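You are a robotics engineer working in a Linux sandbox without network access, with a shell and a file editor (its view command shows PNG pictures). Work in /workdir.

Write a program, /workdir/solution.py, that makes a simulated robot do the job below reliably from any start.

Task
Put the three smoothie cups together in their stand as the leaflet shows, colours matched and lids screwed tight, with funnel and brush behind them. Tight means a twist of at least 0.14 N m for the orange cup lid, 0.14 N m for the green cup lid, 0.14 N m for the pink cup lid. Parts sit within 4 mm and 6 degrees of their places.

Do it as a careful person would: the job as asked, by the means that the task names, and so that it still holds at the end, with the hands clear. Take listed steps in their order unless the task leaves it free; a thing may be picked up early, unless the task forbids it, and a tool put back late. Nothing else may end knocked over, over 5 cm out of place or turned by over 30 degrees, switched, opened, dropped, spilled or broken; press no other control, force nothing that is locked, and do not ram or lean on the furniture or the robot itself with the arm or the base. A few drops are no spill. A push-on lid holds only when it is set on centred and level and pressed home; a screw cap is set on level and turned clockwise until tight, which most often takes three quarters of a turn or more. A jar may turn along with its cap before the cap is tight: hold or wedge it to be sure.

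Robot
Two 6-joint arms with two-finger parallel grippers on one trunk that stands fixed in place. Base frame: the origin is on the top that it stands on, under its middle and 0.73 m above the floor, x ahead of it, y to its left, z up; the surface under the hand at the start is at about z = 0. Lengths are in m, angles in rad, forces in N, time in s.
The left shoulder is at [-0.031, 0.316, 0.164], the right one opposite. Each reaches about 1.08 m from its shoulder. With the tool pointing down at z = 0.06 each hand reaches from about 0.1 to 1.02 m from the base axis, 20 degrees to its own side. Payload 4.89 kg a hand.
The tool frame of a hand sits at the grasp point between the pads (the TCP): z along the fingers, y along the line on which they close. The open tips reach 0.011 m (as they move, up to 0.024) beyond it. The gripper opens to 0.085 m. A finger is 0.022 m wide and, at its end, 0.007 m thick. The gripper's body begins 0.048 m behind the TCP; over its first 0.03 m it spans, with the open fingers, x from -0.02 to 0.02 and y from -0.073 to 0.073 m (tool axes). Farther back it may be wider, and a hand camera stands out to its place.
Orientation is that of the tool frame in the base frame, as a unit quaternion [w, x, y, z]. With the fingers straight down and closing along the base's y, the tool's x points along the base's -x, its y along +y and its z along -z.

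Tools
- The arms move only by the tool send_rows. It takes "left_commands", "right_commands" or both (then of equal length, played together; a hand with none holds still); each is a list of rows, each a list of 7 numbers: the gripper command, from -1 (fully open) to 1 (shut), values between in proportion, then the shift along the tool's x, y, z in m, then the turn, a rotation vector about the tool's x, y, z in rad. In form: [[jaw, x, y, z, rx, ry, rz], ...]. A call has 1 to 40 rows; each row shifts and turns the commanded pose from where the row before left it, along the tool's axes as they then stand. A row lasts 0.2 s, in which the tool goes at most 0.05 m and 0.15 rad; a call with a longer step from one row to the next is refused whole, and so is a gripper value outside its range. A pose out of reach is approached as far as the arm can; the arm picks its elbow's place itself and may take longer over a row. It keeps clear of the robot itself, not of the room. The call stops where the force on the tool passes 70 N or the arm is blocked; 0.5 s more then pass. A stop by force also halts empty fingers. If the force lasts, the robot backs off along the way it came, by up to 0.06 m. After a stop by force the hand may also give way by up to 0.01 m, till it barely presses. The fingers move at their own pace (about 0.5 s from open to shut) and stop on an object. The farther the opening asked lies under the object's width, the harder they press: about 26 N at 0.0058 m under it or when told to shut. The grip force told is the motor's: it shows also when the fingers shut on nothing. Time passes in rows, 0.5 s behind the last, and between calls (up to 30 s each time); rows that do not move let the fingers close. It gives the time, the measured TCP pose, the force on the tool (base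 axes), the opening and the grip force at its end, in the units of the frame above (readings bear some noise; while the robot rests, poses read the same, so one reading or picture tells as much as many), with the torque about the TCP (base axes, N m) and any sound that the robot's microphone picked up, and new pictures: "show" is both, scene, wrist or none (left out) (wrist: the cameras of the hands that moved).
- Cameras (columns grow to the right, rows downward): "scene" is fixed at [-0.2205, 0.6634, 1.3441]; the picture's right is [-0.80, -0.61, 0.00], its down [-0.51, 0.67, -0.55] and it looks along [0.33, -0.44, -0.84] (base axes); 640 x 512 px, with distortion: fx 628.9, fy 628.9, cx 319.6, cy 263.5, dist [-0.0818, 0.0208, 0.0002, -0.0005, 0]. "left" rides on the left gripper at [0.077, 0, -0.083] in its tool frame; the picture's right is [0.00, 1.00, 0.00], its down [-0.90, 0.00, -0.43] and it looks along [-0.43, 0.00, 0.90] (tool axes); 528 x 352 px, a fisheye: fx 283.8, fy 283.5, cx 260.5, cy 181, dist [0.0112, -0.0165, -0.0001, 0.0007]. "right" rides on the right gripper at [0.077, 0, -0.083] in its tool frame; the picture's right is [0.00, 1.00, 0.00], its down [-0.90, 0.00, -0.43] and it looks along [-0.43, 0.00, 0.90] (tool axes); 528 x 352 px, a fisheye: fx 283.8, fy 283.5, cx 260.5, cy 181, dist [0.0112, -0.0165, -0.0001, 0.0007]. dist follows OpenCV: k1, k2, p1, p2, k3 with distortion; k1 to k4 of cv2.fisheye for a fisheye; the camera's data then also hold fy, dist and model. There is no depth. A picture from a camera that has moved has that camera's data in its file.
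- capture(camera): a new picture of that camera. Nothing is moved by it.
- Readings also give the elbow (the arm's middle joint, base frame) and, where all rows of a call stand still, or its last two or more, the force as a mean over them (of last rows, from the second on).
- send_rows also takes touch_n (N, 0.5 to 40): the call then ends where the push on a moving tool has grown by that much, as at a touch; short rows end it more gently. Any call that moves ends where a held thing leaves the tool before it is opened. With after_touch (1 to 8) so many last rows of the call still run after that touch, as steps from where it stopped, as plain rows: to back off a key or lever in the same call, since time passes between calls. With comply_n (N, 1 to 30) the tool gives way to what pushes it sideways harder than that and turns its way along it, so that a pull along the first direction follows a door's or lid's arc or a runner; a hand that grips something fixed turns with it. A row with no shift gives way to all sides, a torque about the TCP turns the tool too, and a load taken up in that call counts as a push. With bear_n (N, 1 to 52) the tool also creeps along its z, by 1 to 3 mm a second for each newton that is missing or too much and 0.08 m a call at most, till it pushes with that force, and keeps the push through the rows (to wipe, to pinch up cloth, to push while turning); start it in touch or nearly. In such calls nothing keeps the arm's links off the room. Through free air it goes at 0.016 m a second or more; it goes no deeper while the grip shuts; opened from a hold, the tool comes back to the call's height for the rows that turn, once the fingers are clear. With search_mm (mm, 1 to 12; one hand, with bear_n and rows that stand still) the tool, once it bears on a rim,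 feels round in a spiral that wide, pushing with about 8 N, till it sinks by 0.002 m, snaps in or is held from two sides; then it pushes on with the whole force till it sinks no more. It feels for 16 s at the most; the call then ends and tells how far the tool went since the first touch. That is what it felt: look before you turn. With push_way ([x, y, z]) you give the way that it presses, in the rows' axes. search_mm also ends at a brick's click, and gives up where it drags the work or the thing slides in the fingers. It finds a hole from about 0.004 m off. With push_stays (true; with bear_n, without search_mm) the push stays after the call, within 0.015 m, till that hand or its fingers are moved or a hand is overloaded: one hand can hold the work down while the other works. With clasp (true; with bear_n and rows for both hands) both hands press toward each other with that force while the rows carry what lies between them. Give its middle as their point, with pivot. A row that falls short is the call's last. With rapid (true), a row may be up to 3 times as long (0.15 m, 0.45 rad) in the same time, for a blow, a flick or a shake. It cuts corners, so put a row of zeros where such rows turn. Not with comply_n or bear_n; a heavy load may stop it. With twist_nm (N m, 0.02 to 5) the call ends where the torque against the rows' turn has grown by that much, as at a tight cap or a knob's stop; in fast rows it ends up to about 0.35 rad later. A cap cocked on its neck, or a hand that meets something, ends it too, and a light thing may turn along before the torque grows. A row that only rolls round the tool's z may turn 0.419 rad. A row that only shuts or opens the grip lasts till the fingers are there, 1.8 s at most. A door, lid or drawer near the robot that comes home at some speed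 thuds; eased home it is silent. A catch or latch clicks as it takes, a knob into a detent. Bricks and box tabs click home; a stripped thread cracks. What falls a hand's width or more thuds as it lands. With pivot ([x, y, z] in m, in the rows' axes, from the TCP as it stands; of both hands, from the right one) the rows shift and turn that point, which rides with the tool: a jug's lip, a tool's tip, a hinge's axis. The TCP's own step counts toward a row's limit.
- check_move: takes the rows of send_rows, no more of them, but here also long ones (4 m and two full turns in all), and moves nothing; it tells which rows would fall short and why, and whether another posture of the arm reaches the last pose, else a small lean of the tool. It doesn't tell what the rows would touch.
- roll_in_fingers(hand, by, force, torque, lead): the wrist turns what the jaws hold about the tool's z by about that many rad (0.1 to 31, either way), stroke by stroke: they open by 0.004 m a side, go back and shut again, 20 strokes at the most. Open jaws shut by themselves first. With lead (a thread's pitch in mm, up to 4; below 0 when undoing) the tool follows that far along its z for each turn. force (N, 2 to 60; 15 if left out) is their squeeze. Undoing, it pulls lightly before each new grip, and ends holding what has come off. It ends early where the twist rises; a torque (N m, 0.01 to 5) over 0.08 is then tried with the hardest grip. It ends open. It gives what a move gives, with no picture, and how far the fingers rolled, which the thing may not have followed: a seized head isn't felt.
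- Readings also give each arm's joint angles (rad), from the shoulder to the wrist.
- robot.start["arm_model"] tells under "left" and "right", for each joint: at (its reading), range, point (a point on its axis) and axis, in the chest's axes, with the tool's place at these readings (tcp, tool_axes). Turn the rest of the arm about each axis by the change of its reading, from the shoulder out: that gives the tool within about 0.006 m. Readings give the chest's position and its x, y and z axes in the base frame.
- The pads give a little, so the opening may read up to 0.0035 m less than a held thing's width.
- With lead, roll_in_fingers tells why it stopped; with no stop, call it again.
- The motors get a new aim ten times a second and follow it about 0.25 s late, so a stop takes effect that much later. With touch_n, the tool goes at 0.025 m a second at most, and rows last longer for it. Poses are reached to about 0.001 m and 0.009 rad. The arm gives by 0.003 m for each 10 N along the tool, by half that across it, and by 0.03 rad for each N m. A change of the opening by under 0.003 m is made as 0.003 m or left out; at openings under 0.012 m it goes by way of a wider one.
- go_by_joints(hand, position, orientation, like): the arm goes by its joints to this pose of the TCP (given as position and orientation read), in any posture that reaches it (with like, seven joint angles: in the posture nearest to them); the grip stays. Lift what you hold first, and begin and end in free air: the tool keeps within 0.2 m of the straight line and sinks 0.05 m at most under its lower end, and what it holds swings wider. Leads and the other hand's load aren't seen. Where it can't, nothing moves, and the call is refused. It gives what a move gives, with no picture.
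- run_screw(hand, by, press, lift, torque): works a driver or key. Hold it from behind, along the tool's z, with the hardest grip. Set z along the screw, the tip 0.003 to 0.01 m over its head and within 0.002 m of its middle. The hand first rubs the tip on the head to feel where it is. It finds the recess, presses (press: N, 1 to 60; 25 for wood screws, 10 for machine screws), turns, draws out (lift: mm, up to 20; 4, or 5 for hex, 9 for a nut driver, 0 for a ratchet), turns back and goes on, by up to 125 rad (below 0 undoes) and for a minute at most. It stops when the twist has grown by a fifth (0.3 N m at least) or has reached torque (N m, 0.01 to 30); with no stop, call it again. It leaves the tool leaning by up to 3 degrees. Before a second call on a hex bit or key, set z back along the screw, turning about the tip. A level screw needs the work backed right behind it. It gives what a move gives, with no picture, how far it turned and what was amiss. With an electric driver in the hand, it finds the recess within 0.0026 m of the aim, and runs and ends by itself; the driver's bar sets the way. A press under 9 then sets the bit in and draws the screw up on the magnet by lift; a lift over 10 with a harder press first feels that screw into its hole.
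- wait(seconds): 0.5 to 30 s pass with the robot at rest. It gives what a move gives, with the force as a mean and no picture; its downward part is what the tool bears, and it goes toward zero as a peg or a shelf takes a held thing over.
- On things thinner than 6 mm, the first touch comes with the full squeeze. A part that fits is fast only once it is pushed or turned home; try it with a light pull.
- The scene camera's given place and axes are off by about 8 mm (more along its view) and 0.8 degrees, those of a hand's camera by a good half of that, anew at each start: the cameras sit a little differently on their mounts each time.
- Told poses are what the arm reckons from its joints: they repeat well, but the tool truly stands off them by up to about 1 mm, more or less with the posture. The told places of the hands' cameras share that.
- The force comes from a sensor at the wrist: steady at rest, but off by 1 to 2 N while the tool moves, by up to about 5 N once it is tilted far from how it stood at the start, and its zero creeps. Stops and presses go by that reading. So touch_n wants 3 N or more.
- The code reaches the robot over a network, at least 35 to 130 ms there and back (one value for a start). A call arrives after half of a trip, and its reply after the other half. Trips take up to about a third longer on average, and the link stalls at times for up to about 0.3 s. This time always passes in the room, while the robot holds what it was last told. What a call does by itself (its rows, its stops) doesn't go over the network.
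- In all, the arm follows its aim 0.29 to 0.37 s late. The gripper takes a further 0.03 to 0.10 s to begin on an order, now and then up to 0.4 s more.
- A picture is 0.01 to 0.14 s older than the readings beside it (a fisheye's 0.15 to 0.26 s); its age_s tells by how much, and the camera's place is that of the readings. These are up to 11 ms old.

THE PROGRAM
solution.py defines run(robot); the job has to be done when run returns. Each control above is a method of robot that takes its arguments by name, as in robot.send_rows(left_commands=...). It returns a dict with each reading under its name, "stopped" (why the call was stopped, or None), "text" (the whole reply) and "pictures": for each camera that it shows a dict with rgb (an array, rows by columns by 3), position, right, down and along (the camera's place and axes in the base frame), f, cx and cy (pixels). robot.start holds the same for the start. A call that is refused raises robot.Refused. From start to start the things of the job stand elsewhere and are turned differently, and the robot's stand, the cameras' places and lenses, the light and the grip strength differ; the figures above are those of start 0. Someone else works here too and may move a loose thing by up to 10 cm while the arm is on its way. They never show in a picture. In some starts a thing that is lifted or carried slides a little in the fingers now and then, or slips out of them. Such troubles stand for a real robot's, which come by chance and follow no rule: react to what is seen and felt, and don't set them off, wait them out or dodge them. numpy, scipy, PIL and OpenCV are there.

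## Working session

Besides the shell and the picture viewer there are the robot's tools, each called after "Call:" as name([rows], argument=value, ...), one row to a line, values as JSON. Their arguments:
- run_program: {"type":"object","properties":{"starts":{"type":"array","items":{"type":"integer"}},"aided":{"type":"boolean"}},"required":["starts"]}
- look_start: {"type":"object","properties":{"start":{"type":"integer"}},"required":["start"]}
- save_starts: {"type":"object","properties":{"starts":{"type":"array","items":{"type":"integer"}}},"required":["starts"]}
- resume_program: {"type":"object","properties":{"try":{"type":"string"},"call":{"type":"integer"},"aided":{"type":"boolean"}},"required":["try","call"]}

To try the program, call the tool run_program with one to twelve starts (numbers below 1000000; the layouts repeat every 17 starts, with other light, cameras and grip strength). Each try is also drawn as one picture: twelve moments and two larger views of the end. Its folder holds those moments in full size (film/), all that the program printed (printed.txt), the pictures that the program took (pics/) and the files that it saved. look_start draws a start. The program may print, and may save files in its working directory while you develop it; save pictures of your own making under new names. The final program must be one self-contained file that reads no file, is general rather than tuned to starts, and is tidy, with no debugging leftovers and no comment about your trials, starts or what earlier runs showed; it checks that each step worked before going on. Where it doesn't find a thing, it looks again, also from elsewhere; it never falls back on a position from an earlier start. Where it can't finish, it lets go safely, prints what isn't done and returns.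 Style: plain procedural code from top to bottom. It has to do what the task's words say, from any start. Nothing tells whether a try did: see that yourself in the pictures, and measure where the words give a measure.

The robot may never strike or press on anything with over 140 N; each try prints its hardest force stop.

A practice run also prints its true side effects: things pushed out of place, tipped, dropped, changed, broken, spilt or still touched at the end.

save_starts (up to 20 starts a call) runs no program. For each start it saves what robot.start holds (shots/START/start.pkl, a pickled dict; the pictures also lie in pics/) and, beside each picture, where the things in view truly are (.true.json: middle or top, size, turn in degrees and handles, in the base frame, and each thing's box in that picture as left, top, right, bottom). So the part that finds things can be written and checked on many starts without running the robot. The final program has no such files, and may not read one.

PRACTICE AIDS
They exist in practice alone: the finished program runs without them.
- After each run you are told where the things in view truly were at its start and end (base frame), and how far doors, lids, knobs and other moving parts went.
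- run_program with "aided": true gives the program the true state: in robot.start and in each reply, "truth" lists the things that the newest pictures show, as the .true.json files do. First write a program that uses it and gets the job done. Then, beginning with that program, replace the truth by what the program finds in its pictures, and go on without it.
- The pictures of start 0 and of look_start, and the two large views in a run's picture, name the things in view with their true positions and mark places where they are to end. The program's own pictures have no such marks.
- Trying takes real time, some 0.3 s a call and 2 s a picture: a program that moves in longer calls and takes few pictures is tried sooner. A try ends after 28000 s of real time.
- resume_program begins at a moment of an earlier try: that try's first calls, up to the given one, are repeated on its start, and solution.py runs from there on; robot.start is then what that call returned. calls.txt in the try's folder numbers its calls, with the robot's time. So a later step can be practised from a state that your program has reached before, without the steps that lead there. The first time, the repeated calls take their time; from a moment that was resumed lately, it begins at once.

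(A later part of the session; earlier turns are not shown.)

Call:
run_program(starts=[53,44,31,100,101,102,103,104,105,106,107,108], aided=true)

```text
start 53: the program ran to its end; ended at 739 s after 449 calls; force stops 0; side effects: none; picture: runs/022_start53/film.png
truly, at the start (base frame, m): smoothie cup stand middle [0.247, -0.002, 0.026], turned -93.0 degrees; orange smoothie cup middle [0.39, 0.294, 0.063], turned 87.0 degrees; mixing grid middle [0.305, 0.425, 0.021], turned -90.0 degrees; orange smoothie straw middle [0.225, -0.233, 0.091], turned -92.0 degrees; green smoothie cup middle [0.413, 0.196, 0.063], turned -79.0 degrees; mixing grid middle [0.089, 0.254, 0.016], turned 61.0 degrees; green smoothie straw middle [0.221, -0.373, 0.091], turned -92.0 degrees; pink smoothie cup middle [0.405, 0.415, 0.063], turned -90.0 degrees; mixing grid middle [0.305, 0.295, 0.021], turned -90.0 degrees; pink smoothie straw middle [0.223, -0.303, 0.091], turned -92.0 degrees; filling funnel middle [0.25, 0.215, 0.032], turned -90.0 degrees; straw brush middle [0.219, -0.443, 0.082], turned -92.0 degrees; orange cup lid middle [0.338, -0.458, 0.024], turned -150.0 degrees; green cup lid middle [0.33, -0.237, 0.024], turned -92.0 degrees; pink cup lid middle [0.377, -0.343, 0.024], turned -92.0 degrees; smoothie cup leaflet middle [0.584, 0.001, 0.133], turned -90.0 degrees
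truly, at the end (base frame, m): smoothie cup stand middle [0.247, -0.002, 0.026], turned -93.0 degrees; orange smoothie cup middle [0.237, 0.09, 0.073], turned 44.0 degrees; orange smoothie straw middle [0.237, 0.091, 0.107], turned -46.0 degrees; green smoothie cup middle [0.231, 0.0, 0.073], turned -104.0 degrees; green smoothie straw middle [0.231, -0.001, 0.107], turned -62.0 degrees; pink smoothie cup middle [0.226, -0.09, 0.073], turned -132.0 degrees; pink smoothie straw middle [0.225, -0.091, 0.107], turned -1.0 degrees; filling funnel middle [0.303, 0.041, 0.042], turned -84.0 degrees; straw brush middle [0.298, -0.05, 0.092], turned -58.0 degrees; orange cup lid middle [0.237, 0.09, 0.137], turned 124.0 degrees; green cup lid middle [0.231, 0.0, 0.137], turned -162.0 degrees; pink cup lid middle [0.226, -0.09, 0.137], turned -118.0 degrees; juicing machine fittings tray middle [0.568, -0.318, 0.745], turned 90.0 degrees; juicing machine parts tray middle [0.568, 0.318, 0.745], turned 90.0 degrees; smoothie cup parts tray middle [0.33, 0.315, 0.005], turned -90.0 degrees; smoothie cup fittings tray middle [0.317, -0.342, 0.025], turned -92.0 degrees
All parts are in place and the lids are tight.
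t 739 calls 449 views 103 again:funnel:True | take@seat_part funnel | STOP#52:stopped in row 5 (left hand):  | travel@view_seat funnel | view_seat@put_in_seat funnel | put_in_seat@seat_part funnel | STOP#64:stopped in row 2 (left hand):  | slid:funnel:[1, 0, 11]

start 44: the program ran to its end; ended at 429 s after 234 calls; force stops 0; side effects: none; picture: runs/022_start44/film.png
truly, at the start (base frame, m): smoothie cup stand middle [0.335, 0.066, 0.026], turned 3.0 degrees; orange smoothie cup middle [0.411, 0.415, 0.063], turned -91.0 degrees; mixing grid middle [0.313, 0.527, 0.021], turned -91.0 degrees; orange smoothie straw middle [0.22, -0.124, 0.091], turned -95.0 degrees; green smoothie cup middle [0.409, 0.315, 0.063], turned -91.0 degrees; mixing grid middle [0.092, 0.315, 0.016], turned 179.0 degrees; green smoothie straw middle [0.207, -0.264, 0.091], turned -95.0 degrees; pink smoothie cup middle [0.413, 0.515, 0.063], turned -91.0 degrees; mixing grid middle [0.31, 0.397, 0.021], turned -91.0 degrees; pink smoothie straw middle [0.213, -0.194, 0.091], turned -95.0 degrees; filling funnel middle [0.254, 0.318, 0.032], turned -91.0 degrees; straw brush middle [0.2, -0.333, 0.082], turned -95.0 degrees; orange cup lid middle [0.305, -0.343, 0.024], turned -95.0 degrees; green cup lid middle [0.324, -0.134, 0.024], turned -95.0 degrees; pink cup lid middle [0.364, -0.243, 0.024], turned -95.0 degrees; smoothie cup parts tray middle [0.336, 0.417, 0.005], turned -91.0 degrees
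truly, at the end (base frame, m): smoothie cup stand middle [0.336, 0.068, 0.026], turned 3.0 degrees; orange smoothie cup middle [0.246, 0.045, 0.073], turned -151.0 degrees; mixing grid middle [0.337, 0.05, 0.123], turned -166.0 degrees; orange smoothie straw middle [0.22, -0.124, 0.091], turned -95.0 degrees; green smoothie cup middle [0.336, 0.05, 0.073], turned -121.0 degrees; mixing grid middle [0.092, 0.315, 0.016], turned 179.0 degrees; green smoothie straw middle [0.207, -0.263, 0.091], turned -95.0 degrees; pink smoothie cup middle [0.426, 0.055, 0.073], turned -151.0 degrees; mixing grid middle [0.247, 0.045, 0.123], turned -170.0 degrees; pink smoothie straw middle [0.213, -0.194, 0.091], turned -95.0 degrees; filling funnel middle [0.287, 0.118, 0.042], turned -74.0 degrees; straw brush middle [0.378, 0.123, 0.092], turned -55.0 degrees; orange cup lid middle [0.305, -0.343, 0.024], turned -95.0 degrees; green cup lid middle [0.324, -0.134, 0.024], turned -95.0 degrees; pink cup lid middle [0.364, -0.243, 0.024], turned -95.0 degrees; smoothie cup leaflet middle [0.593, 0.18, 0.133], turned -90.0 degrees
Not done: orange lid not in place, green lid not in place, pink lid not in place, orange straw not in place, green straw not in place, pink straw not in place, third grid not in place, orange lid not tight, green lid not tight, pink lid not tight
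t 429 calls 234 views 54 view_seat@put_in_seat brush | rim:brush | miss#184:7 | STOP#188:stopped in row 4 (right hand): | again:third grid:True | take@seat_part third grid | withdraw@seat_part third grid | miss#200:11 | miss#202:11 | STOP#212:stopped in row 4 (right hand): | seat_part@

start 31: the program ran to its end; ended at 794 s after 472 calls; force stops 0; side effects: none; picture: runs/022_start31/film.png
truly, at the start (base frame, m): smoothie cup stand middle [0.25, 0.188, 0.026], turned -88.0 degrees; orange smoothie cup middle [0.407, 0.504, 0.063], turned 71.0 degrees; mixing grid middle [0.305, 0.625, 0.021], turned -90.0 degrees; orange smoothie straw middle [0.229, -0.039, 0.091], turned -88.0 degrees; green smoothie cup middle [0.405, 0.415, 0.063], turned -90.0 degrees; mixing grid middle [0.105, 0.602, 0.016], turned -54.0 degrees; green smoothie straw middle [0.233, -0.179, 0.091], turned -88.0 degrees; pink smoothie cup middle [0.405, 0.615, 0.063], turned -90.0 degrees; mixing grid middle [0.305, 0.495, 0.021], turned -90.0 degrees; pink smoothie straw middle [0.231, -0.109, 0.091], turned -88.0 degrees; filling funnel middle [0.25, 0.415, 0.032], turned -90.0 degrees; straw brush middle [0.235, -0.249, 0.082], turned -88.0 degrees; orange cup lid middle [0.34, -0.246, 0.024], turned -88.0 degrees; green cup lid middle [0.334, -0.036, 0.024], turned -88.0 degrees; pink cup lid middle [0.387, -0.139, 0.024], turned -88.0 degrees; smoothie cup parts tray middle [0.33, 0.515, 0.005], turned -90.0 degrees
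truly, at the end (base frame, m): smoothie cup stand middle [0.251, 0.188, 0.026], turned -88.0 degrees; orange smoothie cup middle [0.231, 0.279, 0.073], turned 88.0 degrees; orange smoothie straw middle [0.231, 0.277, 0.107], turned -72.0 degrees; green smoothie cup middle [0.235, 0.189, 0.073], turned -176.0 degrees; green smoothie straw middle [0.235, 0.189, 0.107], turned -58.0 degrees; pink smoothie cup middle [0.237, 0.099, 0.073], turned -161.0 degrees; pink smoothie straw middle [0.237, 0.098, 0.107], turned -74.0 degrees; filling funnel middle [0.302, 0.235, 0.042], turned -90.0 degrees; straw brush middle [0.305, 0.145, 0.092], turned -28.0 degrees; orange cup lid middle [0.231, 0.279, 0.137], turned -132.0 degrees; green cup lid middle [0.235, 0.189, 0.137], turned -160.0 degrees; pink cup lid middle [0.237, 0.099, 0.137], turned -144.0 degrees; smoothie cup leaflet middle [0.595, 0.221, 0.133], turned -88.0 degrees; juicing machine parts tray middle [0.568, 0.518, 0.745], turned 90.0 degrees; juicing bowl middle [0.494, 0.453, 0.788], turned 90.0 degrees; smoothie cup parts tray middle [0.33, 0.515, 0.005], turned -90.0 degrees
All parts are in place and the lids are tight.
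t 794 calls 472 views 106

start 100: the program ran to its end; ended at 736 s after 448 calls; force stops 0; side effects: none; picture: runs/022_start100/film.png
truly, at the start (base frame, m): smoothie cup stand middle [0.279, 0.189, 0.026], turned -94.0 degrees; orange smoothie cup middle [0.408, 0.505, 0.063], turned 108.0 degrees; mixing grid middle [0.322, 0.59, 0.021], turned -91.0 degrees; orange smoothie straw middle [0.23, -0.027, 0.091], turned -93.0 degrees; green smoothie cup middle [0.403, 0.386, 0.063], turned -4.0 degrees; mixing grid middle [0.151, 0.516, 0.016], turned -5.0 degrees; green smoothie straw middle [0.224, -0.167, 0.091], turned -93.0 degrees; pink smoothie cup middle [0.405, 0.615, 0.063], turned -90.0 degrees; mixing grid middle [0.305, 0.495, 0.021], turned -90.0 degrees; pink smoothie straw middle [0.227, -0.097, 0.091], turned -93.0 degrees; filling funnel middle [0.25, 0.415, 0.032], turned -90.0 degrees; straw brush middle [0.221, -0.237, 0.082], turned -93.0 degrees; orange cup lid middle [0.326, -0.241, 0.024], turned -93.0 degrees; green cup lid middle [0.335, -0.032, 0.024], turned -93.0 degrees; pink cup lid middle [0.38, -0.139, 0.024], turned -93.0 degrees; smoothie cup parts tray middle [0.33, 0.515, 0.005], turned -90.0 degrees
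truly, at the end (base frame, m): smoothie cup stand middle [0.279, 0.189, 0.026], turned -94.0 degrees; orange smoothie cup middle [0.269, 0.282, 0.073], turned 38.0 degrees; orange smoothie straw middle [0.269, 0.282, 0.107], turned -78.0 degrees; green smoothie cup middle [0.263, 0.19, 0.073], turned -60.0 degrees; green smoothie straw middle [0.262, 0.19, 0.107], turned -92.0 degrees; pink smoothie cup middle [0.257, 0.102, 0.073], turned -168.0 degrees; pink smoothie straw middle [0.257, 0.102, 0.107], turned -76.0 degrees; filling funnel middle [0.335, 0.231, 0.042], turned -91.0 degrees; straw brush middle [0.329, 0.141, 0.092], turned -32.0 degrees; orange cup lid middle [0.269, 0.282, 0.137], turned -133.0 degrees; green cup lid middle [0.263, 0.19, 0.137], turned -161.0 degrees; pink cup lid middle [0.257, 0.102, 0.137], turned -162.0 degrees; smoothie cup leaflet middle [0.604, 0.259, 0.133], turned -88.0 degrees; juicing machine parts tray middle [0.568, 0.518, 0.745], turned 90.0 degrees; juicing bowl middle [0.494, 0.453, 0.788], turned 90.0 degrees; smoothie cup parts tray middle [0.332, 0.516, 0.005], turned -90.0 degrees
All parts are in place and the lids are tight.
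t 736 calls 448 views 100

start 101: the program ran to its end; ended at 398 s after 88 calls; force stops 0; side effects: none; picture: runs/022_start101/film.png
truly, at the start (base frame, m): smoothie cup stand middle [0.225, 0.11, 0.026], turned -96.0 degrees; orange smoothie cup middle [0.362, 0.438, 0.063], turned -91.0 degrees; mixing grid middle [0.275, 0.502, 0.021], turned 86.0 degrees; orange smoothie straw middle [0.19, -0.116, 0.091], turned -94.0 degrees; green smoothie cup middle [0.361, 0.338, 0.063], turned -91.0 degrees; mixing grid middle [0.198, 0.485, 0.021], turned -91.0 degrees; green smoothie straw middle [0.179, -0.256, 0.091], turned -94.0 degrees; pink smoothie cup middle [0.364, 0.538, 0.063], turned -91.0 degrees; mixing grid middle [0.259, 0.403, 0.021], turned -179.0 degrees; pink smoothie straw middle [0.185, -0.186, 0.091], turned -94.0 degrees; filling funnel middle [0.233, 0.322, 0.032], turned 118.0 degrees; straw brush middle [0.174, -0.325, 0.082], turned -94.0 degrees; orange cup lid middle [0.279, -0.333, 0.024], turned -94.0 degrees; green cup lid middle [0.295, -0.124, 0.024], turned -94.0 degrees; pink cup lid middle [0.336, -0.233, 0.024], turned -94.0 degrees; smoothie cup fittings tray middle [0.277, -0.228, 0.025], turned -94.0 degrees
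truly, at the end (base frame, m): smoothie cup stand middle [0.225, 0.11, 0.026], turned -96.0 degrees; orange smoothie cup middle [0.362, 0.438, 0.063], turned -91.0 degrees; mixing grid middle [0.275, 0.502, 0.021], turned 86.0 degrees; orange smoothie straw middle [0.19, -0.116, 0.091], turned -94.0 degrees; green smoothie cup middle [0.361, 0.338, 0.063], turned -91.0 degrees; mixing grid middle [0.198, 0.485, 0.021], turned -91.0 degrees; green smoothie straw middle [0.179, -0.256, 0.091], turned -94.0 degrees; pink smoothie cup middle [0.364, 0.538, 0.063], turned -91.0 degrees; mixing grid middle [0.259, 0.403, 0.021], turned -179.0 degrees; pink smoothie straw middle [0.185, -0.186, 0.091], turned -94.0 degrees; filling funnel middle [0.282, 0.149, 0.042], turned 118.0 degrees; straw brush middle [0.174, -0.325, 0.082], turned -94.0 degrees; orange cup lid middle [0.279, -0.333, 0.024], turned -94.0 degrees; green cup lid middle [0.295, -0.124, 0.024], turned -94.0 degrees; pink cup lid middle [0.336, -0.233, 0.024], turned -94.0 degrees; smoothie cup leaflet middle [0.555, 0.14, 0.133], turned -87.0 degrees
Not done: orange lid not in place, green lid not in place, pink lid not in place, orange straw not in place, green straw not in place, pink straw not in place, orange cup not in place, green cup not in place, pink cup not in place, brush not in place, first grid not in place, second grid not in place, third grid not in place, orange lid not tight, green lid not tight, pink lid not tight
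t 398 calls 88 views 19 withdraw@seat_part brush | seat_part@

start 102: the program ran to its end; ended at 692 s after 420 calls; force stops 0; side effects: none; picture: runs/022_start102/film.png
truly, at the start (base frame, m): smoothie cup stand middle [0.284, 0.099, 0.026], turned -87.0 degrees; orange smoothie cup middle [0.411, 0.416, 0.063], turned -90.0 degrees; mixing grid middle [0.31, 0.526, 0.021], turned -90.0 degrees; orange smoothie straw middle [0.225, -0.131, 0.091], turned -96.0 degrees; green smoothie cup middle [0.411, 0.316, 0.063], turned -90.0 degrees; mixing grid middle [0.146, 0.299, 0.016], turned 156.0 degrees; green smoothie straw middle [0.211, -0.27, 0.091], turned -96.0 degrees; pink smoothie cup middle [0.41, 0.516, 0.063], turned -90.0 degrees; mixing grid middle [0.324, 0.411, 0.021], turned 60.0 degrees; pink smoothie straw middle [0.218, -0.201, 0.091], turned -96.0 degrees; filling funnel middle [0.256, 0.315, 0.032], turned -90.0 degrees; straw brush middle [0.204, -0.34, 0.082], turned -96.0 degrees; orange cup lid middle [0.308, -0.351, 0.024], turned -96.0 degrees; green cup lid middle [0.33, -0.142, 0.024], turned -96.0 degrees; pink cup lid middle [0.369, -0.251, 0.024], turned -96.0 degrees; smoothie cup leaflet middle [0.599, 0.078, 0.133], turned -88.0 degrees
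truly, at the end (base frame, m): smoothie cup stand middle [0.285, 0.1, 0.026], turned -87.0 degrees; orange smoothie cup middle [0.263, 0.189, 0.073], turned -145.0 degrees; orange smoothie straw middle [0.262, 0.19, 0.107], turned -66.0 degrees; green smoothie cup middle [0.268, 0.099, 0.073], turned -164.0 degrees; green smoothie straw middle [0.269, 0.098, 0.107], turned -35.0 degrees; pink smoothie cup middle [0.273, 0.01, 0.073], turned -162.0 degrees; pink smoothie straw middle [0.273, 0.009, 0.107], turned -81.0 degrees; filling funnel middle [0.334, 0.148, 0.042], turned -88.0 degrees; straw brush middle [0.34, 0.058, 0.092], turned -51.0 degrees; orange cup lid middle [0.263, 0.189, 0.137], turned -107.0 degrees; green cup lid middle [0.268, 0.099, 0.137], turned -152.0 degrees; pink cup lid middle [0.273, 0.01, 0.137], turned -138.0 degrees; smoothie cup leaflet middle [0.599, 0.078, 0.133], turned -88.0 degrees; juicing machine parts tray middle [0.568, 0.418, 0.745], turned 90.0 degrees; smoothie cup parts tray middle [0.336, 0.416, 0.005], turned -90.0 degrees; juicing machine fittings tray middle [0.568, -0.218, 0.745], turned 90.0 degrees
All parts are in place and the lids are tight.
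t 692 calls 420 views 95 miss#201:4

start 103: the program ran to its end; ended at 691 s after 427 calls; force stops 0; side effects: none; picture: runs/022_start103/film.png
truly, at the start (base frame, m): smoothie cup stand middle [0.289, 0.092, 0.026], turned -91.0 degrees; orange smoothie cup middle [0.371, 0.403, 0.063], turned 16.0 degrees; mixing grid middle [0.255, 0.525, 0.021], turned -90.0 degrees; orange smoothie straw middle [0.193, -0.117, 0.091], turned -92.0 degrees; green smoothie cup middle [0.355, 0.315, 0.063], turned -90.0 degrees; mixing grid middle [0.109, 0.284, 0.016], turned 90.0 degrees; green smoothie straw middle [0.189, -0.257, 0.091], turned -92.0 degrees; pink smoothie cup middle [0.355, 0.515, 0.063], turned -90.0 degrees; mixing grid middle [0.272, 0.406, 0.021], turned -5.0 degrees; pink smoothie straw middle [0.191, -0.187, 0.091], turned -92.0 degrees; filling funnel middle [0.226, 0.323, 0.032], turned 9.0 degrees; straw brush middle [0.186, -0.327, 0.082], turned -92.0 degrees; orange cup lid middle [0.291, -0.33, 0.024], turned -92.0 degrees; green cup lid middle [0.298, -0.12, 0.024], turned -92.0 degrees; pink cup lid middle [0.345, -0.227, 0.024], turned -92.0 degrees; smoothie cup fittings tray middle [0.285, -0.225, 0.025], turned -92.0 degrees
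truly, at the end (base frame, m): smoothie cup stand middle [0.289, 0.093, 0.026], turned -91.0 degrees; orange smoothie cup middle [0.275, 0.184, 0.073], turned -43.0 degrees; orange smoothie straw middle [0.275, 0.183, 0.107], turned -77.0 degrees; green smoothie cup middle [0.273, 0.094, 0.073], turned -160.0 degrees; green smoothie straw middle [0.273, 0.093, 0.107], turned -62.0 degrees; pink smoothie cup middle [0.27, 0.004, 0.073], turned -167.0 degrees; pink smoothie straw middle [0.27, 0.004, 0.107], turned -77.0 degrees; filling funnel middle [0.343, 0.137, 0.042], turned 24.0 degrees; straw brush middle [0.341, 0.047, 0.092], turned -62.0 degrees; orange cup lid middle [0.275, 0.184, 0.137], turned -119.0 degrees; green cup lid middle [0.273, 0.094, 0.137], turned -146.0 degrees; pink cup lid middle [0.27, 0.004, 0.137], turned -154.0 degrees; smoothie cup leaflet middle [0.546, 0.095, 0.133], turned -89.0 degrees; juicing machine parts tray middle [0.518, 0.418, 0.745], turned 90.0 degrees; smoothie cup parts tray middle [0.28, 0.415, 0.005], turned -90.0 degrees; smoothie cup fittings tray middle [0.285, -0.225, 0.025], turned -92.0 degrees
All parts are in place and the lids are tight.
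t 691 calls 427 views 97

start 104: the program ran to its end; ended at 805 s after 484 calls; force stops 0; side effects: none; picture: runs/022_start104/film.png
truly, at the start (base frame, m): smoothie cup stand middle [0.247, -0.002, 0.026], turned -93.0 degrees; orange smoothie cup middle [0.39, 0.294, 0.063], turned 87.0 degrees; mixing grid middle [0.305, 0.425, 0.021], turned -90.0 degrees; orange smoothie straw middle [0.225, -0.233, 0.091], turned -92.0 degrees; green smoothie cup middle [0.413, 0.196, 0.063], turned -79.0 degrees; mixing grid middle [0.089, 0.254, 0.016], turned 61.0 degrees; green smoothie straw middle [0.221, -0.373, 0.091], turned -92.0 degrees; pink smoothie cup middle [0.405, 0.415, 0.063], turned -90.0 degrees; mixing grid middle [0.305, 0.295, 0.021], turned -90.0 degrees; pink smoothie straw middle [0.223, -0.303, 0.091], turned -92.0 degrees; filling funnel middle [0.25, 0.215, 0.032], turned -90.0 degrees; straw brush middle [0.219, -0.443, 0.082], turned -92.0 degrees; orange cup lid middle [0.338, -0.458, 0.024], turned -150.0 degrees; green cup lid middle [0.33, -0.237, 0.024], turned -92.0 degrees; pink cup lid middle [0.377, -0.343, 0.024], turned -92.0 degrees; smoothie cup fittings tray middle [0.317, -0.341, 0.025], turned -92.0 degrees
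truly, at the end (base frame, m): smoothie cup stand middle [0.247, -0.002, 0.026], turned -93.0 degrees; orange smoothie cup middle [0.236, 0.09, 0.073], turned 5.0 degrees; orange smoothie straw middle [0.237, 0.09, 0.107], turned -46.0 degrees; green smoothie cup middle [0.231, 0.0, 0.073], turned -106.0 degrees; green smoothie straw middle [0.231, -0.001, 0.107], turned -62.0 degrees; pink smoothie cup middle [0.225, -0.09, 0.073], turned -131.0 degrees; pink smoothie straw middle [0.224, -0.091, 0.107], turned -1.0 degrees; filling funnel middle [0.303, 0.041, 0.042], turned -108.0 degrees; straw brush middle [0.299, -0.05, 0.092], turned -47.0 degrees; orange cup lid middle [0.236, 0.09, 0.137], turned 162.0 degrees; green cup lid middle [0.231, 0.0, 0.137], turned -164.0 degrees; pink cup lid middle [0.225, -0.09, 0.137], turned -119.0 degrees; juicing machine fittings tray middle [0.568, -0.318, 0.745], turned 90.0 degrees; juicing machine parts tray middle [0.568, 0.318, 0.745], turned 90.0 degrees; smoothie cup parts tray middle [0.33, 0.315, 0.005], turned -90.0 degrees; smoothie cup fittings tray middle [0.317, -0.341, 0.025], turned -92.0 degrees
All parts are in place and the lids are tight.
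t 805 calls 484 views 112 STOP#155:stopped in row 5 (left hand):  | travel@view_seat orange cup | view_seat@put_in_seat orange cup | put_in_seat@seat_part orange cup | again:orange cup:True | miss#363:9 | miss#365:8 | again:pink lid:True | take@seat_part pink lid

start 105: the program ran to its end; ended at 688 s after 417 calls; force stops 0; side effects: none; picture: runs/022_start105/film.png
truly, at the start (base frame, m): smoothie cup stand middle [0.28, 0.0, 0.026], turned -90.0 degrees; orange smoothie cup middle [0.405, 0.315, 0.063], turned -90.0 degrees; mixing grid middle [0.317, 0.401, 0.021], turned -169.0 degrees; orange smoothie straw middle [0.204, -0.241, 0.091], turned -82.0 degrees; green smoothie cup middle [0.405, 0.215, 0.063], turned -90.0 degrees; mixing grid middle [0.094, 0.25, 0.016], turned 46.0 degrees; green smoothie straw middle [0.222, -0.38, 0.091], turned -82.0 degrees; pink smoothie cup middle [0.405, 0.415, 0.063], turned -90.0 degrees; mixing grid middle [0.305, 0.295, 0.021], turned -90.0 degrees; pink smoothie straw middle [0.213, -0.31, 0.091], turned -82.0 degrees; filling funnel middle [0.263, 0.198, 0.032], turned 2.0 degrees; straw brush middle [0.231, -0.449, 0.082], turned -82.0 degrees; orange cup lid middle [0.335, -0.435, 0.024], turned -82.0 degrees; green cup lid middle [0.308, -0.227, 0.024], turned -82.0 degrees; pink cup lid middle [0.371, -0.324, 0.024], turned -82.0 degrees; smoothie cup leaflet middle [0.609, 0.033, 0.133], turned -88.0 degrees
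truly, at the end (base frame, m): smoothie cup stand middle [0.28, 0.0, 0.026], turned -90.0 degrees; orange smoothie cup middle [0.265, 0.091, 0.073], turned -137.0 degrees; mixing grid middle [0.264, 0.091, 0.123], turned 120.0 degrees; orange smoothie straw middle [0.265, 0.091, 0.107], turned -38.0 degrees; green smoothie cup middle [0.264, 0.001, 0.073], turned -100.0 degrees; mixing grid middle [0.265, -0.089, 0.123], turned 79.0 degrees; green smoothie straw middle [0.265, 0.001, 0.107], turned -59.0 degrees; pink smoothie cup middle [0.264, -0.089, 0.073], turned -147.0 degrees; mixing grid middle [0.264, 0.0, 0.123], turned -125.0 degrees; pink smoothie straw middle [0.264, -0.09, 0.107], turned -23.0 degrees; filling funnel middle [0.332, 0.045, 0.042], turned 1.0 degrees; straw brush middle [0.333, -0.045, 0.092], turned -68.0 degrees; orange cup lid middle [0.265, 0.091, 0.137], turned -165.0 degrees; green cup lid middle [0.264, 0.001, 0.137], turned -153.0 degrees; pink cup lid middle [0.264, -0.089, 0.137], turned -124.0 degrees; juicing machine parts tray middle [0.568, 0.318, 0.745], turned 90.0 degrees
All parts are in place and the lids are tight.
t 688 calls 417 views 95

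start 106: the program ran to its end; ended at 774 s after 450 calls; force stops 0; side effects: none; picture: runs/022_start106/film.png
truly, at the start (base frame, m): smoothie cup stand middle [0.259, 0.213, 0.026], turned -97.0 degrees; orange smoothie cup middle [0.403, 0.544, 0.063], turned -89.0 degrees; mixing grid middle [0.3, 0.652, 0.021], turned -89.0 degrees; orange smoothie straw middle [0.218, -0.012, 0.091], turned -90.0 degrees; green smoothie cup middle [0.405, 0.444, 0.063], turned -89.0 degrees; mixing grid middle [0.222, 0.526, 0.021], turned -33.0 degrees; green smoothie straw middle [0.218, -0.152, 0.091], turned -90.0 degrees; pink smoothie cup middle [0.4, 0.644, 0.063], turned -89.0 degrees; mixing grid middle [0.303, 0.522, 0.021], turned -89.0 degrees; pink smoothie straw middle [0.218, -0.082, 0.091], turned -90.0 degrees; filling funnel middle [0.288, 0.435, 0.032], turned -3.0 degrees; straw brush middle [0.218, -0.222, 0.082], turned -90.0 degrees; orange cup lid middle [0.323, -0.222, 0.024], turned -90.0 degrees; green cup lid middle [0.323, -0.012, 0.024], turned -90.0 degrees; pink cup lid middle [0.373, -0.117, 0.024], turned -90.0 degrees; smoothie cup fittings tray middle [0.313, -0.117, 0.025], turned -90.0 degrees
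truly, at the end (base frame, m): smoothie cup stand middle [0.259, 0.214, 0.026], turned -97.0 degrees; orange smoothie cup middle [0.254, 0.306, 0.073], turned -72.0 degrees; orange smoothie straw middle [0.252, 0.306, 0.107], turned -73.0 degrees; green smoothie cup middle [0.243, 0.217, 0.073], turned -162.0 degrees; green smoothie straw middle [0.244, 0.217, 0.107], turned -60.0 degrees; pink smoothie cup middle [0.233, 0.127, 0.073], turned -175.0 degrees; pink smoothie straw middle [0.232, 0.125, 0.107], turned -75.0 degrees; filling funnel middle [0.316, 0.252, 0.042], turned -18.0 degrees; straw brush middle [0.307, 0.162, 0.092], turned -30.0 degrees; orange cup lid middle [0.254, 0.306, 0.137], turned -133.0 degrees; green cup lid middle [0.243, 0.217, 0.137], turned -163.0 degrees; pink cup lid middle [0.233, 0.127, 0.137], turned -146.0 degrees; smoothie cup leaflet middle [0.596, 0.219, 0.133], turned -87.0 degrees; juicing machine parts tray middle [0.568, 0.518, 0.745], turned 90.0 degrees; juicing bowl middle [0.494, 0.453, 0.788], turned 90.0 degrees; smoothie cup parts tray middle [0.328, 0.542, 0.005], turned -89.0 degrees
All parts are in place and the lids are tight.
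t 774 calls 450 views 100

start 107: the program ran to its end; ended at 719 s after 417 calls; force stops 0; side effects: none; picture: runs/022_start107/film.png
truly, at the start (base frame, m): smoothie cup stand middle [0.257, 0.092, 0.026], turned -84.0 degrees; orange smoothie cup middle [0.355, 0.415, 0.063], turned -90.0 degrees; mixing grid middle [0.255, 0.525, 0.021], turned -90.0 degrees; orange smoothie straw middle [0.192, -0.142, 0.091], turned -92.0 degrees; green smoothie cup middle [0.336, 0.332, 0.063], turned -176.0 degrees; mixing grid middle [0.098, 0.258, 0.016], turned -168.0 degrees; green smoothie straw middle [0.187, -0.282, 0.091], turned -92.0 degrees; pink smoothie cup middle [0.355, 0.515, 0.063], turned -90.0 degrees; mixing grid middle [0.255, 0.395, 0.021], turned -90.0 degrees; pink smoothie straw middle [0.189, -0.212, 0.091], turned -92.0 degrees; filling funnel middle [0.2, 0.315, 0.032], turned -90.0 degrees; straw brush middle [0.184, -0.352, 0.082], turned -92.0 degrees; orange cup lid middle [0.285, -0.341, 0.024], turned 4.0 degrees; green cup lid middle [0.297, -0.146, 0.024], turned -92.0 degrees; pink cup lid middle [0.343, -0.253, 0.024], turned -92.0 degrees; smoothie cup leaflet middle [0.545, 0.025, 0.133], turned -91.0 degrees
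truly, at the end (base frame, m): smoothie cup stand middle [0.257, 0.092, 0.026], turned -84.0 degrees; orange smoothie cup middle [0.231, 0.18, 0.073], turned -161.0 degrees; orange smoothie straw middle [0.231, 0.18, 0.107], turned -77.0 degrees; green smoothie cup middle [0.241, 0.092, 0.073], turned 97.0 degrees; green smoothie straw middle [0.24, 0.092, 0.107], turned 163.0 degrees; pink smoothie cup middle [0.251, 0.001, 0.073], turned 153.0 degrees; pink smoothie straw middle [0.25, 0.001, 0.107], turned -78.0 degrees; filling funnel middle [0.305, 0.143, 0.042], turned 105.0 degrees; straw brush middle [0.315, 0.052, 0.092], turned -62.0 degrees; orange cup lid middle [0.231, 0.18, 0.137], turned -22.0 degrees; green cup lid middle [0.241, 0.092, 0.137], turned -150.0 degrees; pink cup lid middle [0.251, 0.001, 0.137], turned -135.0 degrees; juicing machine parts tray middle [0.518, 0.418, 0.745], turned 90.0 degrees; juicing machine fittings tray middle [0.518, -0.218, 0.745], turned 90.0 degrees; juicing machine lid middle [0.61, 0.345, 0.786], turned 90.0 degrees; juicing bowl middle [0.444, 0.353, 0.788], turned 90.0 degrees
All parts are in place and the lids are tight.
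t 719 calls 417 views 94 view_seat@put_in_seat brush

start 108: the program ran to its end; ended at 727 s after 431 calls; force stops 0; side effects: none; picture: runs/022_start108/film.png
truly, at the start (base frame, m): smoothie cup stand middle [0.336, 0.195, 0.026], turned -92.0 degrees; orange smoothie cup middle [0.412, 0.515, 0.063], turned -92.0 degrees; mixing grid middle [0.315, 0.628, 0.021], turned -92.0 degrees; orange smoothie straw middle [0.209, -0.048, 0.091], turned -89.0 degrees; green smoothie cup middle [0.409, 0.415, 0.063], turned -92.0 degrees; mixing grid middle [0.249, 0.565, 0.021], turned -92.0 degrees; green smoothie straw middle [0.212, -0.188, 0.091], turned -89.0 degrees; pink smoothie cup middle [0.415, 0.615, 0.063], turned -92.0 degrees; mixing grid middle [0.312, 0.498, 0.021], turned -92.0 degrees; pink smoothie straw middle [0.211, -0.118, 0.091], turned -89.0 degrees; filling funnel middle [0.254, 0.42, 0.032], turned -92.0 degrees; straw brush middle [0.214, -0.258, 0.082], turned -89.0 degrees; orange cup lid middle [0.319, -0.256, 0.024], turned -89.0 degrees; green cup lid middle [0.314, -0.046, 0.024], turned -89.0 degrees; pink cup lid middle [0.367, -0.15, 0.024], turned -89.0 degrees; smoothie cup parts tray middle [0.337, 0.517, 0.005], turned -92.0 degrees
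truly, at the end (base frame, m): smoothie cup stand middle [0.336, 0.196, 0.026], turned -92.0 degrees; orange smoothie cup middle [0.323, 0.287, 0.073], turned -161.0 degrees; orange smoothie straw middle [0.323, 0.288, 0.107], turned -74.0 degrees; green smoothie cup middle [0.32, 0.197, 0.073], turned -160.0 degrees; green smoothie straw middle [0.32, 0.196, 0.107], turned -59.0 degrees; pink smoothie cup middle [0.317, 0.107, 0.073], turned -163.0 degrees; pink smoothie straw middle [0.318, 0.108, 0.107], turned -89.0 degrees; filling funnel middle [0.39, 0.239, 0.042], turned -92.0 degrees; straw brush middle [0.387, 0.149, 0.092], turned -44.0 degrees; orange cup lid middle [0.323, 0.287, 0.137], turned -112.0 degrees; green cup lid middle [0.32, 0.197, 0.137], turned -158.0 degrees; pink cup lid middle [0.317, 0.107, 0.137], turned -146.0 degrees; smoothie cup leaflet middle [0.597, 0.181, 0.133], turned -90.0 degrees; juicing machine parts tray middle [0.568, 0.518, 0.745], turned 90.0 degrees; juicing bowl middle [0.494, 0.453, 0.788], turned 90.0 degrees; smoothie cup parts tray middle [0.337, 0.517, 0.005], turned -92.0 degrees
All parts are in place and the lids are tight.
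t 727 calls 431 views 96
```

```bash
cd /workdir && sed -n '/^seat_part brush/,$p' runs/022_start101/trace.txt | grep -v '#' | cut -c1-170 | head -24; echo; sed -n '/^seat_part third/,$p' runs/022_start44/trace.txt | cut -c1-250 | head -70
```

```text
seat_part brush
  plan_transfer brush [0.2726 0.0595 0.0150] 0.036 () -> (None,None)  23.7s
  withdraw 
  withdraw  -> None  0.1s
  plan_transfer brush [0.2726 0.0595 0.0150] 0.036 () -> (None,None)  22.9s
  plan_transfer brush [0.2726 0.0595 0.0150] 0.036 () -> (None,None)  21.8s
  withdraw 
  withdraw  -> None  0.1s
  plan_transfer brush [0.2726 0.0595 0.0150] 0.036 () -> (None,None)  20.9s
  plan_transfer brush [0.2726 0.0595 0.0150] 0.036 () -> (None,None)  21.5s
  withdraw 
  withdraw  -> None  0.1s
  plan_transfer brush [0.2726 0.0595 0.0150] 0.036 () -> (None,None)  20.6s
  plan_transfer brush [0.2726 0.0595 0.0150] 0.036 () -> (None,None)  20.2s
  withdraw 
  withdraw  -> None  0.1s
  plan_transfer brush [0.2726 0.0595 0.0150] 0.036 () -> (None,None)  21.3s
  plan_transfer brush [0.2726 0.0595 0.0150] 0.036 () -> (None,None)  21.9s
  withdraw 
  withdraw  -> None  0.1s
  plan_transfer brush [0.2726 0.0595 0.0150] 0.036 () -> (None,None)  19.6s
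  plan_transfer brush [0.2726 0.0595 0.0150] 0.036 () -> (None,None)  21.3s
  withdraw 
  withdraw  -> None  0.1s

seat_part third grid
  plan_transfer third grid [0.4266 0.0560 0.1070] 0.023 () -> ((right,0.600,1.833,0.785),M)  0.8s
  #183 t328 l x34  at [0.087, 0.8871, 0.3556] err [-1.4, -1.1, 2.6] F [0.8, -0.1, -0.2] gap 0.0305  
  take third grid right 0.600 1.833
    travel right [1.2320 0.5651 1.8152 2.8941 1.2460 -0.5146]
      #184 t335 r x31  at [0.0989, 0.3074, 0.0914] err [6.2, -1.0, 2.8] F [0.1, -0.3, 1.4] gap 0.0235  
    travel  -> True  0.1s
    #185 t336 r x2  at [0.0992, 0.3074, 0.0913] err [0.3, 0.0, -0.1] F [0.2, -0.8, 1.6] gap 0.0851  
    VIEW 47
    find_part (view47) third grid [0.0907 0.3158 0.0000] 0.012 -> (0.549,[0.0913 0.3160 0.0000])  0.1s
    #187 t337 r x1  at [0.0932, 0.3086, 0.0894] err [-0.1, 0.1, 0.8] F [-0.3, -0.2, 1.4] gap 0.0851  
    #188 t340 r x4  at [0.0913, 0.3156, 0.0675] err [-2.0, 7.1, 26.9] F [-0.1, -0.3, 1.1] gap 0.0851 stopped in row 4 (right hand): the arm was blocked (forearm on something outside); the com 
    #189 t341 r x2  at [0.0912, 0.3156, 0.0675] err [-0.1, 0.0, 0.0] F [0.0, -0.3, 1.2] gap 0.0851  
    #190 t342 r x2  at [0.0915, 0.3154, 0.1154] err [0.2, -0.2, -0.1] F [-0.1, 0.0, 1.5] gap 0.0851  
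    #191 t343 r x2  at [0.0914, 0.3154, 0.1153] err [0.1, -0.2, -0.2] F [-0.1, 0.0, 1.4] gap 0.0851  
    VIEW 48
    find_again third grid [0.0913 0.3160 0.0000] view48
      look_for (third grid) [0.0913 0.3160 0.0000] (view48) 0.130
        find_part (view48) third grid [0.0913 0.3160 0.0000] 0.130 -> (0.513,[0.0913 0.3160 0.0000])  0.1s
      look_for  -> True  0.1s
    find_again  -> True  0.1s
  take  -> False  0.4s
  plan_transfer third grid [0.4266 0.0560 0.1070] 0.023 ((right,0.600,1.833)) -> (None,None)  0.5s
  withdraw 
    #193 t345 l x1  at [0.0867, 0.8873, 0.3551] err [-1.7, -0.9, 2.1] F [0.6, 0.0, -0.1] gap 0.0305  
    #194 t352 r x31  at [0.5248, -0.3537, 0.3551] err [0.3, 1.0, 2.1] F [0.5, 0.3, -0.1] gap 0.0851  
    #195 t352 l x1  at [0.0867, 0.8872, 0.3551] err [-1.7, -1.0, 2.1] F [0.7, -0.1, 0.0] gap 0.0305  
  withdraw  -> None  0.2s
  plan_transfer third grid [0.4266 0.0560 0.1070] 0.023 ((right,0.600,1.833)) -> ((right,0.600,1.833,0.785),M)  0.5s
  take third grid right 0.600 1.833
    travel right [1.2311 0.5654 1.8146 2.8935 1.2456 -0.5154]
      #196 t360 r x31  at [0.0931, 0.3089, 0.0887] err [-0.2, 0.4, 0.1] F [0.1, 0.1, 1.4] gap 0.0851  
    travel  -> True  0.1s
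    #197 t361 r x2  at [0.0937, 0.3087, 0.0889] err [0.4, 0.2, 0.3] F [-0.1, -0.4, 1.2] gap 0.0851  
    VIEW 49
    find_part (view49) third grid [0.0913 0.3160 0.0000] 0.012 -> (0.581,[0.0912 0.3161 0.0000])  0.1s
    #199 t362 r x1  at [0.0936, 0.3087, 0.0889] err [0.4, 0.1, 0.3] F [-0.1, 0.1, 1.2] gap 0.0851  
    #200 t364 r x4  at [0.0944, 0.3118, 0.0507] err [1.2, 3.2, 10.1] F [0.0, -0.2, 1.5] gap 0.0851  
    #201 t365 r x2  at [0.0942, 0.3119, 0.0507] err [-0.2, 0.1, 0.0] F [-0.2, -0.1, 1.0] gap 0.0851  
    #202 t366 r x2  at [0.0938, 0.3091, 0.0883] err [-0.6, -2.7, -10.4] F [-0.7, -0.3, 1.0] gap 0.0851  
    #203 t367 r x2  at [0.0939, 0.3092, 0.0884] err [0.1, 0.1, 0.1] F [-0.5, -0.3, 0.8] gap 0.0851  
    VIEW 50
    find_again third grid [0.0912 0.3161 0.0000] view50
      look_for (third grid) [0.0912 0.3161 0.0000] (view50) 0.130
        find_part (view50) third grid [0.0912 0.3161 0.0000] 0.130 -> (0.571,[0.0911 0.3160 0.0000])  0.2s
      look_for  -> True  0.2s
    find_again  -> True  0.2s
  take  -> False  0.5s
  plan_transfer third grid [0.4266 0.0560 0.1070] 0.023 ((right,0.600,1.833),(right,0.600,1.833)) -> (None,None)  0.7s
  withdraw 
    #205 t369 l x1  at [0.0867, 0.8872, 0.3551] err [-1.7, -1.0, 2.1] F [0.5, 0.0, 0.1] gap 0.0305  
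    #206 t376 r x31  at [0.5249, -0.3531, 0.3538] err [0.4, 1.6, 0.8] F [0.4, 0.3, -0.4] gap 0.0851  
    #207 t376 l x1  at [0.0867, 0.8872, 0.3551] err [-1.7, -1.0, 2.1] F [0.7, 0.0, 0.1] gap 0.0305  
  withdraw  -> None  0.2s
  plan_transfer third grid [0.4266 0.0560 0.1070] 0.023 ((right,0.600,1.833),(right,0.600,1.833)) -> ((right,0.600,1.833,0.785),M)  0.5s
  take third grid right 0.600 1.833
    travel right [1.2316 0.5655 1.8144 2.8936 1.2458 -0.5150]
      #208 t384 r x31  at [0.0924, 0.309, 0.0888] err [-0.7, 0.4, 0.2] F [0.0, 0.1, 1.5] gap 0.0851  
    travel  -> True  0.1s
    #209 t385 r x2  at [0.0929, 0.309, 0.0891] err [-0.2, 0.4, 0.5] F [-0.2, -0.2, 1.3] gap 0.0851  
    VIEW 51
    find_part (view51) third grid [0.0911 0.3160 0.0000] 0.012 -> (0.558,[0.0911 0.3160 0.0000])  0.1s
    #211 t386 r x1  at [0.0928, 0.3081, 0.089] err [-0.3, -0.4, 0.4] F [-0.4, -0.1, 1.5] gap 0.0851  
    #212 t389 r x4  at [0.091, 0.3148, 0.065] err [-2.1, 6.3, 24.4] F [-0.4, 0.1, 0.9] gap 0.0851 stopped in row 4 (right hand): the arm was blocked (forearm on something outside); the com 
    #213 t390 r x2  at [0.091, 0.3149, 0.065] err [0.0, 0.1, 0.0] F [-0.4, -0.1, 1.0] gap 0.0851  
    #214 t391 r x2  at [0.0908, 0.3146, 0.1132] err [-0.2, -0.2, 0.2] F [-0.1, 0.0, 1.2] gap 0.0851  
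    #215 t392 r x2  at [0.0908, 0.3147, 0.1132] err [-0.2, -0.1, 0.2] F [-0.3, 0.0, 1.0] gap 0.0851  
    VIEW 52
    find_again third grid [0.0911 0.3160 0.0000] view52
      look_for (third grid) [0.0911 0.3160 0.0000] (view52) 0.130
```

```bash
cd /workdir && sed -n '/^seat_part funnel/,/^seat_part brush/p' runs/022_start53/trace.txt | cut -c1-230 | grep -v "fit stand\|travel  ->\|VIEW" | sed -n 14,75p; grep -B6 -A6 "#363 " runs/022_start104/trace.txt | cut -c1-220
```

```text
  plan_transfer funnel [0.3026 0.0400 0.0150] 0.027 () -> ((left,0,6.021,5.760),M)  0.6s
  take funnel left 0 6.021
    travel left [0.2297 -0.3513 2.4942 2.1429 1.5708 -0.0321]
      #44 t105 l x2  at [0.3054, 0.2245, 0.1083] err [0.2, -0.4, -0.4] F [-0.5, 0.3, 0.2] gap 0.0805  
    #45 t106 l x2  at [0.3053, 0.2245, 0.1082] err [0.1, -0.4, -0.5] F [-0.6, 0.1, 0.0] gap 0.0805  
    find_part (view14) funnel [0.3052 0.2249 0.0050] 0.012 -> (0.567,[0.3047 0.2249 0.0050])  0.1s
    find_part (view14) orange cup [0.3895 0.2945 0.0050] 0.012 -> (0,None)  0.0s
    find_lying_cup (view14) orange cup [0.3895 0.2945 0.0050] 0.012 -> (0,None,[0.0000 0.0000 1.0000])  0.0s
    find_part (view14) green cup [0.4128 0.1963 0.0050] 0.012 -> (0,None)  0.0s
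    find_lying_cup (view14) green cup [0.4128 0.1963 0.0050] 0.012 -> (0,None,[0.0000 0.0000 1.0000])  1.1s
    find_part (view14) second grid [0.3048 0.2955 0.0050] 0.012 -> (0.706,[0.3045 0.2957 0.0050])  0.1s
    #47 t109 l x1  at [0.3053, 0.2244, 0.1094] err [0.6, -0.5, 0.7] F [-0.4, 0.0, 0.1] gap 0.0805  
    #48 t110 l x4  at [0.3046, 0.2249, 0.0631] err [-0.1, 0.0, 0.4] F [-0.2, 0.4, 0.4] gap 0.0805  
    #49 t112 l x2  at [0.3046, 0.2248, 0.0634] err [-0.1, -0.1, 0.7] F [-0.4, 0.3, 0.5] gap 0.0573  
    fit_held (view15) funnel ([-0.0001 0.0001 0.0584],[-0.0008 0.0007 -1.0000]) (0.004,0.004,0,0,0,0) 0 ((0.225,-0.234,0.005,0.000,0.000,1.000,0.045),(0.225,-0.234,0.005,0.000,0.000,1.000,0.003),(0.220,-0.374,0.005,0.000,0.000,1.0
    #51 t114 l x2  at [0.3048, 0.2249, 0.0932] err [0.2, 0.1, -0.2] F [-0.5, 0.1, -0.8] gap 0.0573  
  take  -> True  1.4s
  put_in_seat funnel left 5.760
    view_seat funnel left 5.760
      travel left [0.5775 -0.3265 2.0281 1.7024 1.5708 0.0539]
        #52 t115 l x7  at [0.3062, 0.156, 0.197] err [24.2, 40.8, -76.4] F [0.1, 0.4, -0.3] gap 0.0000 stopped in row 5 (left hand): the held thing left the tool; the commanded pose is now the  
    view_seat  -> None  0.0s
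  put_in_seat  -> False  0.0s
  #53 t117 l x2  at [0.3062, 0.1559, 0.1968] err [0.0, -0.1, -0.2] F [0.0, 0.7, -0.2] gap 0.0800  
  #54 t118 l x2  at [0.306, 0.1561, 0.2426] err [-0.2, 0.1, -0.4] F [-0.5, 0.3, -0.2] gap 0.0800  
  #55 t119 l x2  at [0.3061, 0.156, 0.2427] err [-0.1, 0.0, -0.3] F [-0.5, 0.2, -0.3] gap 0.0800  
  find_again funnel [0.3060 0.1561 0.2426] view16
    look_for (funnel) [0.3060 0.1561 0.2426] (view16) 0.130
      find_part (view16) funnel [0.3060 0.1561 0.2426] 0.130 -> (0.459,[0.3126 0.1847 0.0050])  0.1s
    look_for  -> True  0.1s
  find_again  -> True  0.1s
  plan_transfer funnel [0.3026 0.0400 0.0150] 0.027 () -> ((left,0,6.021,5.760),M)  0.6s
  take funnel left 0 6.021
    travel left [0.3507 -0.2431 2.4274 2.1843 1.5708 0.0889]
      #57 t121 l x5  at [0.3123, 0.1853, 0.1091] err [-0.3, 0.6, 0.4] F [0.0, 0.0, 0.5] gap 0.0800  
    #58 t122 l x2  at [0.3122, 0.1852, 0.1092] err [-0.4, 0.5, 0.5] F [-0.2, -0.2, 0.2] gap 0.0800  
    find_part (view17) funnel [0.3126 0.1847 0.0050] 0.012 -> (0.570,[0.3129 0.1846 0.0050])  0.1s
    find_part (view17) orange cup [0.3895 0.2945 0.0050] 0.012 -> (0.121,[0.3867 0.2968 0.0050])  0.1s
    find_lying_cup (view17) orange cup [0.3895 0.2945 0.0050] 0.012 -> (0,None,[0.0000 0.0000 1.0000])  0.9s
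    find_part (view17) green cup [0.4128 0.1963 0.0050] 0.012 -> (0,None)  0.0s
    find_lying_cup (view17) green cup [0.4128 0.1963 0.0050] 0.012 -> (0,None,[0.0000 0.0000 1.0000])  1.1s
    find_part (view17) second grid [0.3045 0.2957 0.0050] 0.012 -> (0.720,[0.3044 0.2957 0.0050])  0.1s
    #60 t126 l x1  at [0.3134, 0.1843, 0.1091] err [0.5, -0.3, 0.4] F [-0.7, -0.1, 0.0] gap 0.0800  
    #61 t128 l x4  at [0.3132, 0.1843, 0.0627] err [0.3, -0.3, -0.0] F [-0.2, 0.3, 0.4] gap 0.0800  
    #62 t129 l x2  at [0.3131, 0.1843, 0.0631] err [0.2, -0.3, 0.4] F [-0.4, 0.3, 0.6] gap 0.0575  
    fit_held (view18) funnel ([0.0005 0.0000 0.0581],[-0.0050 0.0034 -1.0000]) (0.004,0.004,0,0,0,0) 0 ((0.225,-0.234,0.005,0.000,0.000,1.000,0.045),(0.225,-0.234,0.005,0.000,0.000,1.000,0.003),(0.220,-0.374,0.005,0.000,0.000,1.00
    #64 t131 l x2  at [0.314, 0.1842, 0.0926] err [0.9, -0.1, -0.5] F [-0.3, 0.3, -0.9] gap 0.0165 stopped in row 2 (left hand): the held thing left the tool; the commanded pose is now the  
    #65 t132 l x2  at [0.314, 0.1842, 0.0926] err [0.0, 0.0, 0.0] F [-0.2, 0.4, -0.8] gap 0.0800  
    #66 t133 l x2  at [0.3135, 0.1845, 0.1386] err [-0.5, 0.3, 0.0] F [-0.1, 0.1, -0.4] gap 0.0800  
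    #67 t134 l x2  at [0.3136, 0.1844, 0.1383] err [-0.4, 0.2, -0.3] F [-0.6, 0.2, -0.6] gap 0.0800  
    find_again funnel [0.3129 0.1846 0.0050] view19
      look_for (funnel) [0.3129 0.1846 0.0050] (view19) 0.130
        find_part (view19) funnel [0.3129 0.1846 0.0050] 0.130 -> (0.514,[0.3130 0.1833 0.0050])  0.1s
      look_for  -> True  0.1s
    find_again  -> True  0.1s
  take  -> False  2.6s
  plan_transfer funnel [0.3026 0.0400 0.0150] 0.027 ((left,0,6.021)) -> ((left,0,5.760,6.021),M)  0.6s
  take funnel left 0 5.760
    travel left [0.3544 -0.2390 2.4246 2.1856 1.5708 -0.1692]
      #69 t137 l x3  at [0.3137, 0.1833, 0.1092] err [0.7, -0.0, 0.5] F [-0.6, 0.0, 0.3] gap 0.0800  
    #70 t138 l x2  at [0.3135, 0.1834, 0.1092] err [0.5, 0.1, 0.5] F [-0.4, 0.0, 0.2] gap 0.0800  
    find_part (view20) funnel [0.3130 0.1833 0.0050] 0.012 -> (0.586,[0.3131 0.1833 0.0050])  0.1s
      #359 t603 r x21  at [0.3771, -0.343, 0.096] err [-0.2, -0.3, 0.4] F [0.8, 0.0, 1.0] gap 0.0605  
    travel  -> True  0.0s
    #360 t605 r x2  at [0.3769, -0.3434, 0.0958] err [-0.4, -0.7, 0.2] F [0.4, 0.1, 1.1] gap 0.0651  
    VIEW 85
    find_part (view85) pink lid [0.3773 -0.3427 0.0050] 0.012 -> (0.743,[0.3770 -0.3431 0.0050])  0.1s
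    #362 t606 r x1  at [0.3769, -0.3434, 0.0958] err [-0.1, -0.3, 0.2] F [0.7, 0.4, 0.7] gap 0.0651  
    #363 t607 r x4  at [0.3759, -0.3465, 0.0546] err [-1.1, -3.4, 8.0] F [-9.5, -8.7, 24.8] gap 0.0733  
    #364 t608 r x2  at [0.3759, -0.3465, 0.0545] err [0.0, 0.0, -0.1] F [-9.5, -8.5, 24.6] gap 0.0733  
    #365 t610 r x2  at [0.3766, -0.3446, 0.0954] err [0.7, 1.9, -8.2] F [0.3, 0.6, -0.2] gap 0.0651  
    #366 t611 r x2  at [0.3761, -0.3444, 0.0962] err [-0.5, 0.2, 0.8] F [0.5, 0.5, -0.2] gap 0.0651  
    VIEW 86
    find_again pink lid [0.3770 -0.3431 0.0050] view86
      look_for (pink lid) [0.3770 -0.3431 0.0050] (view86) 0.130
```

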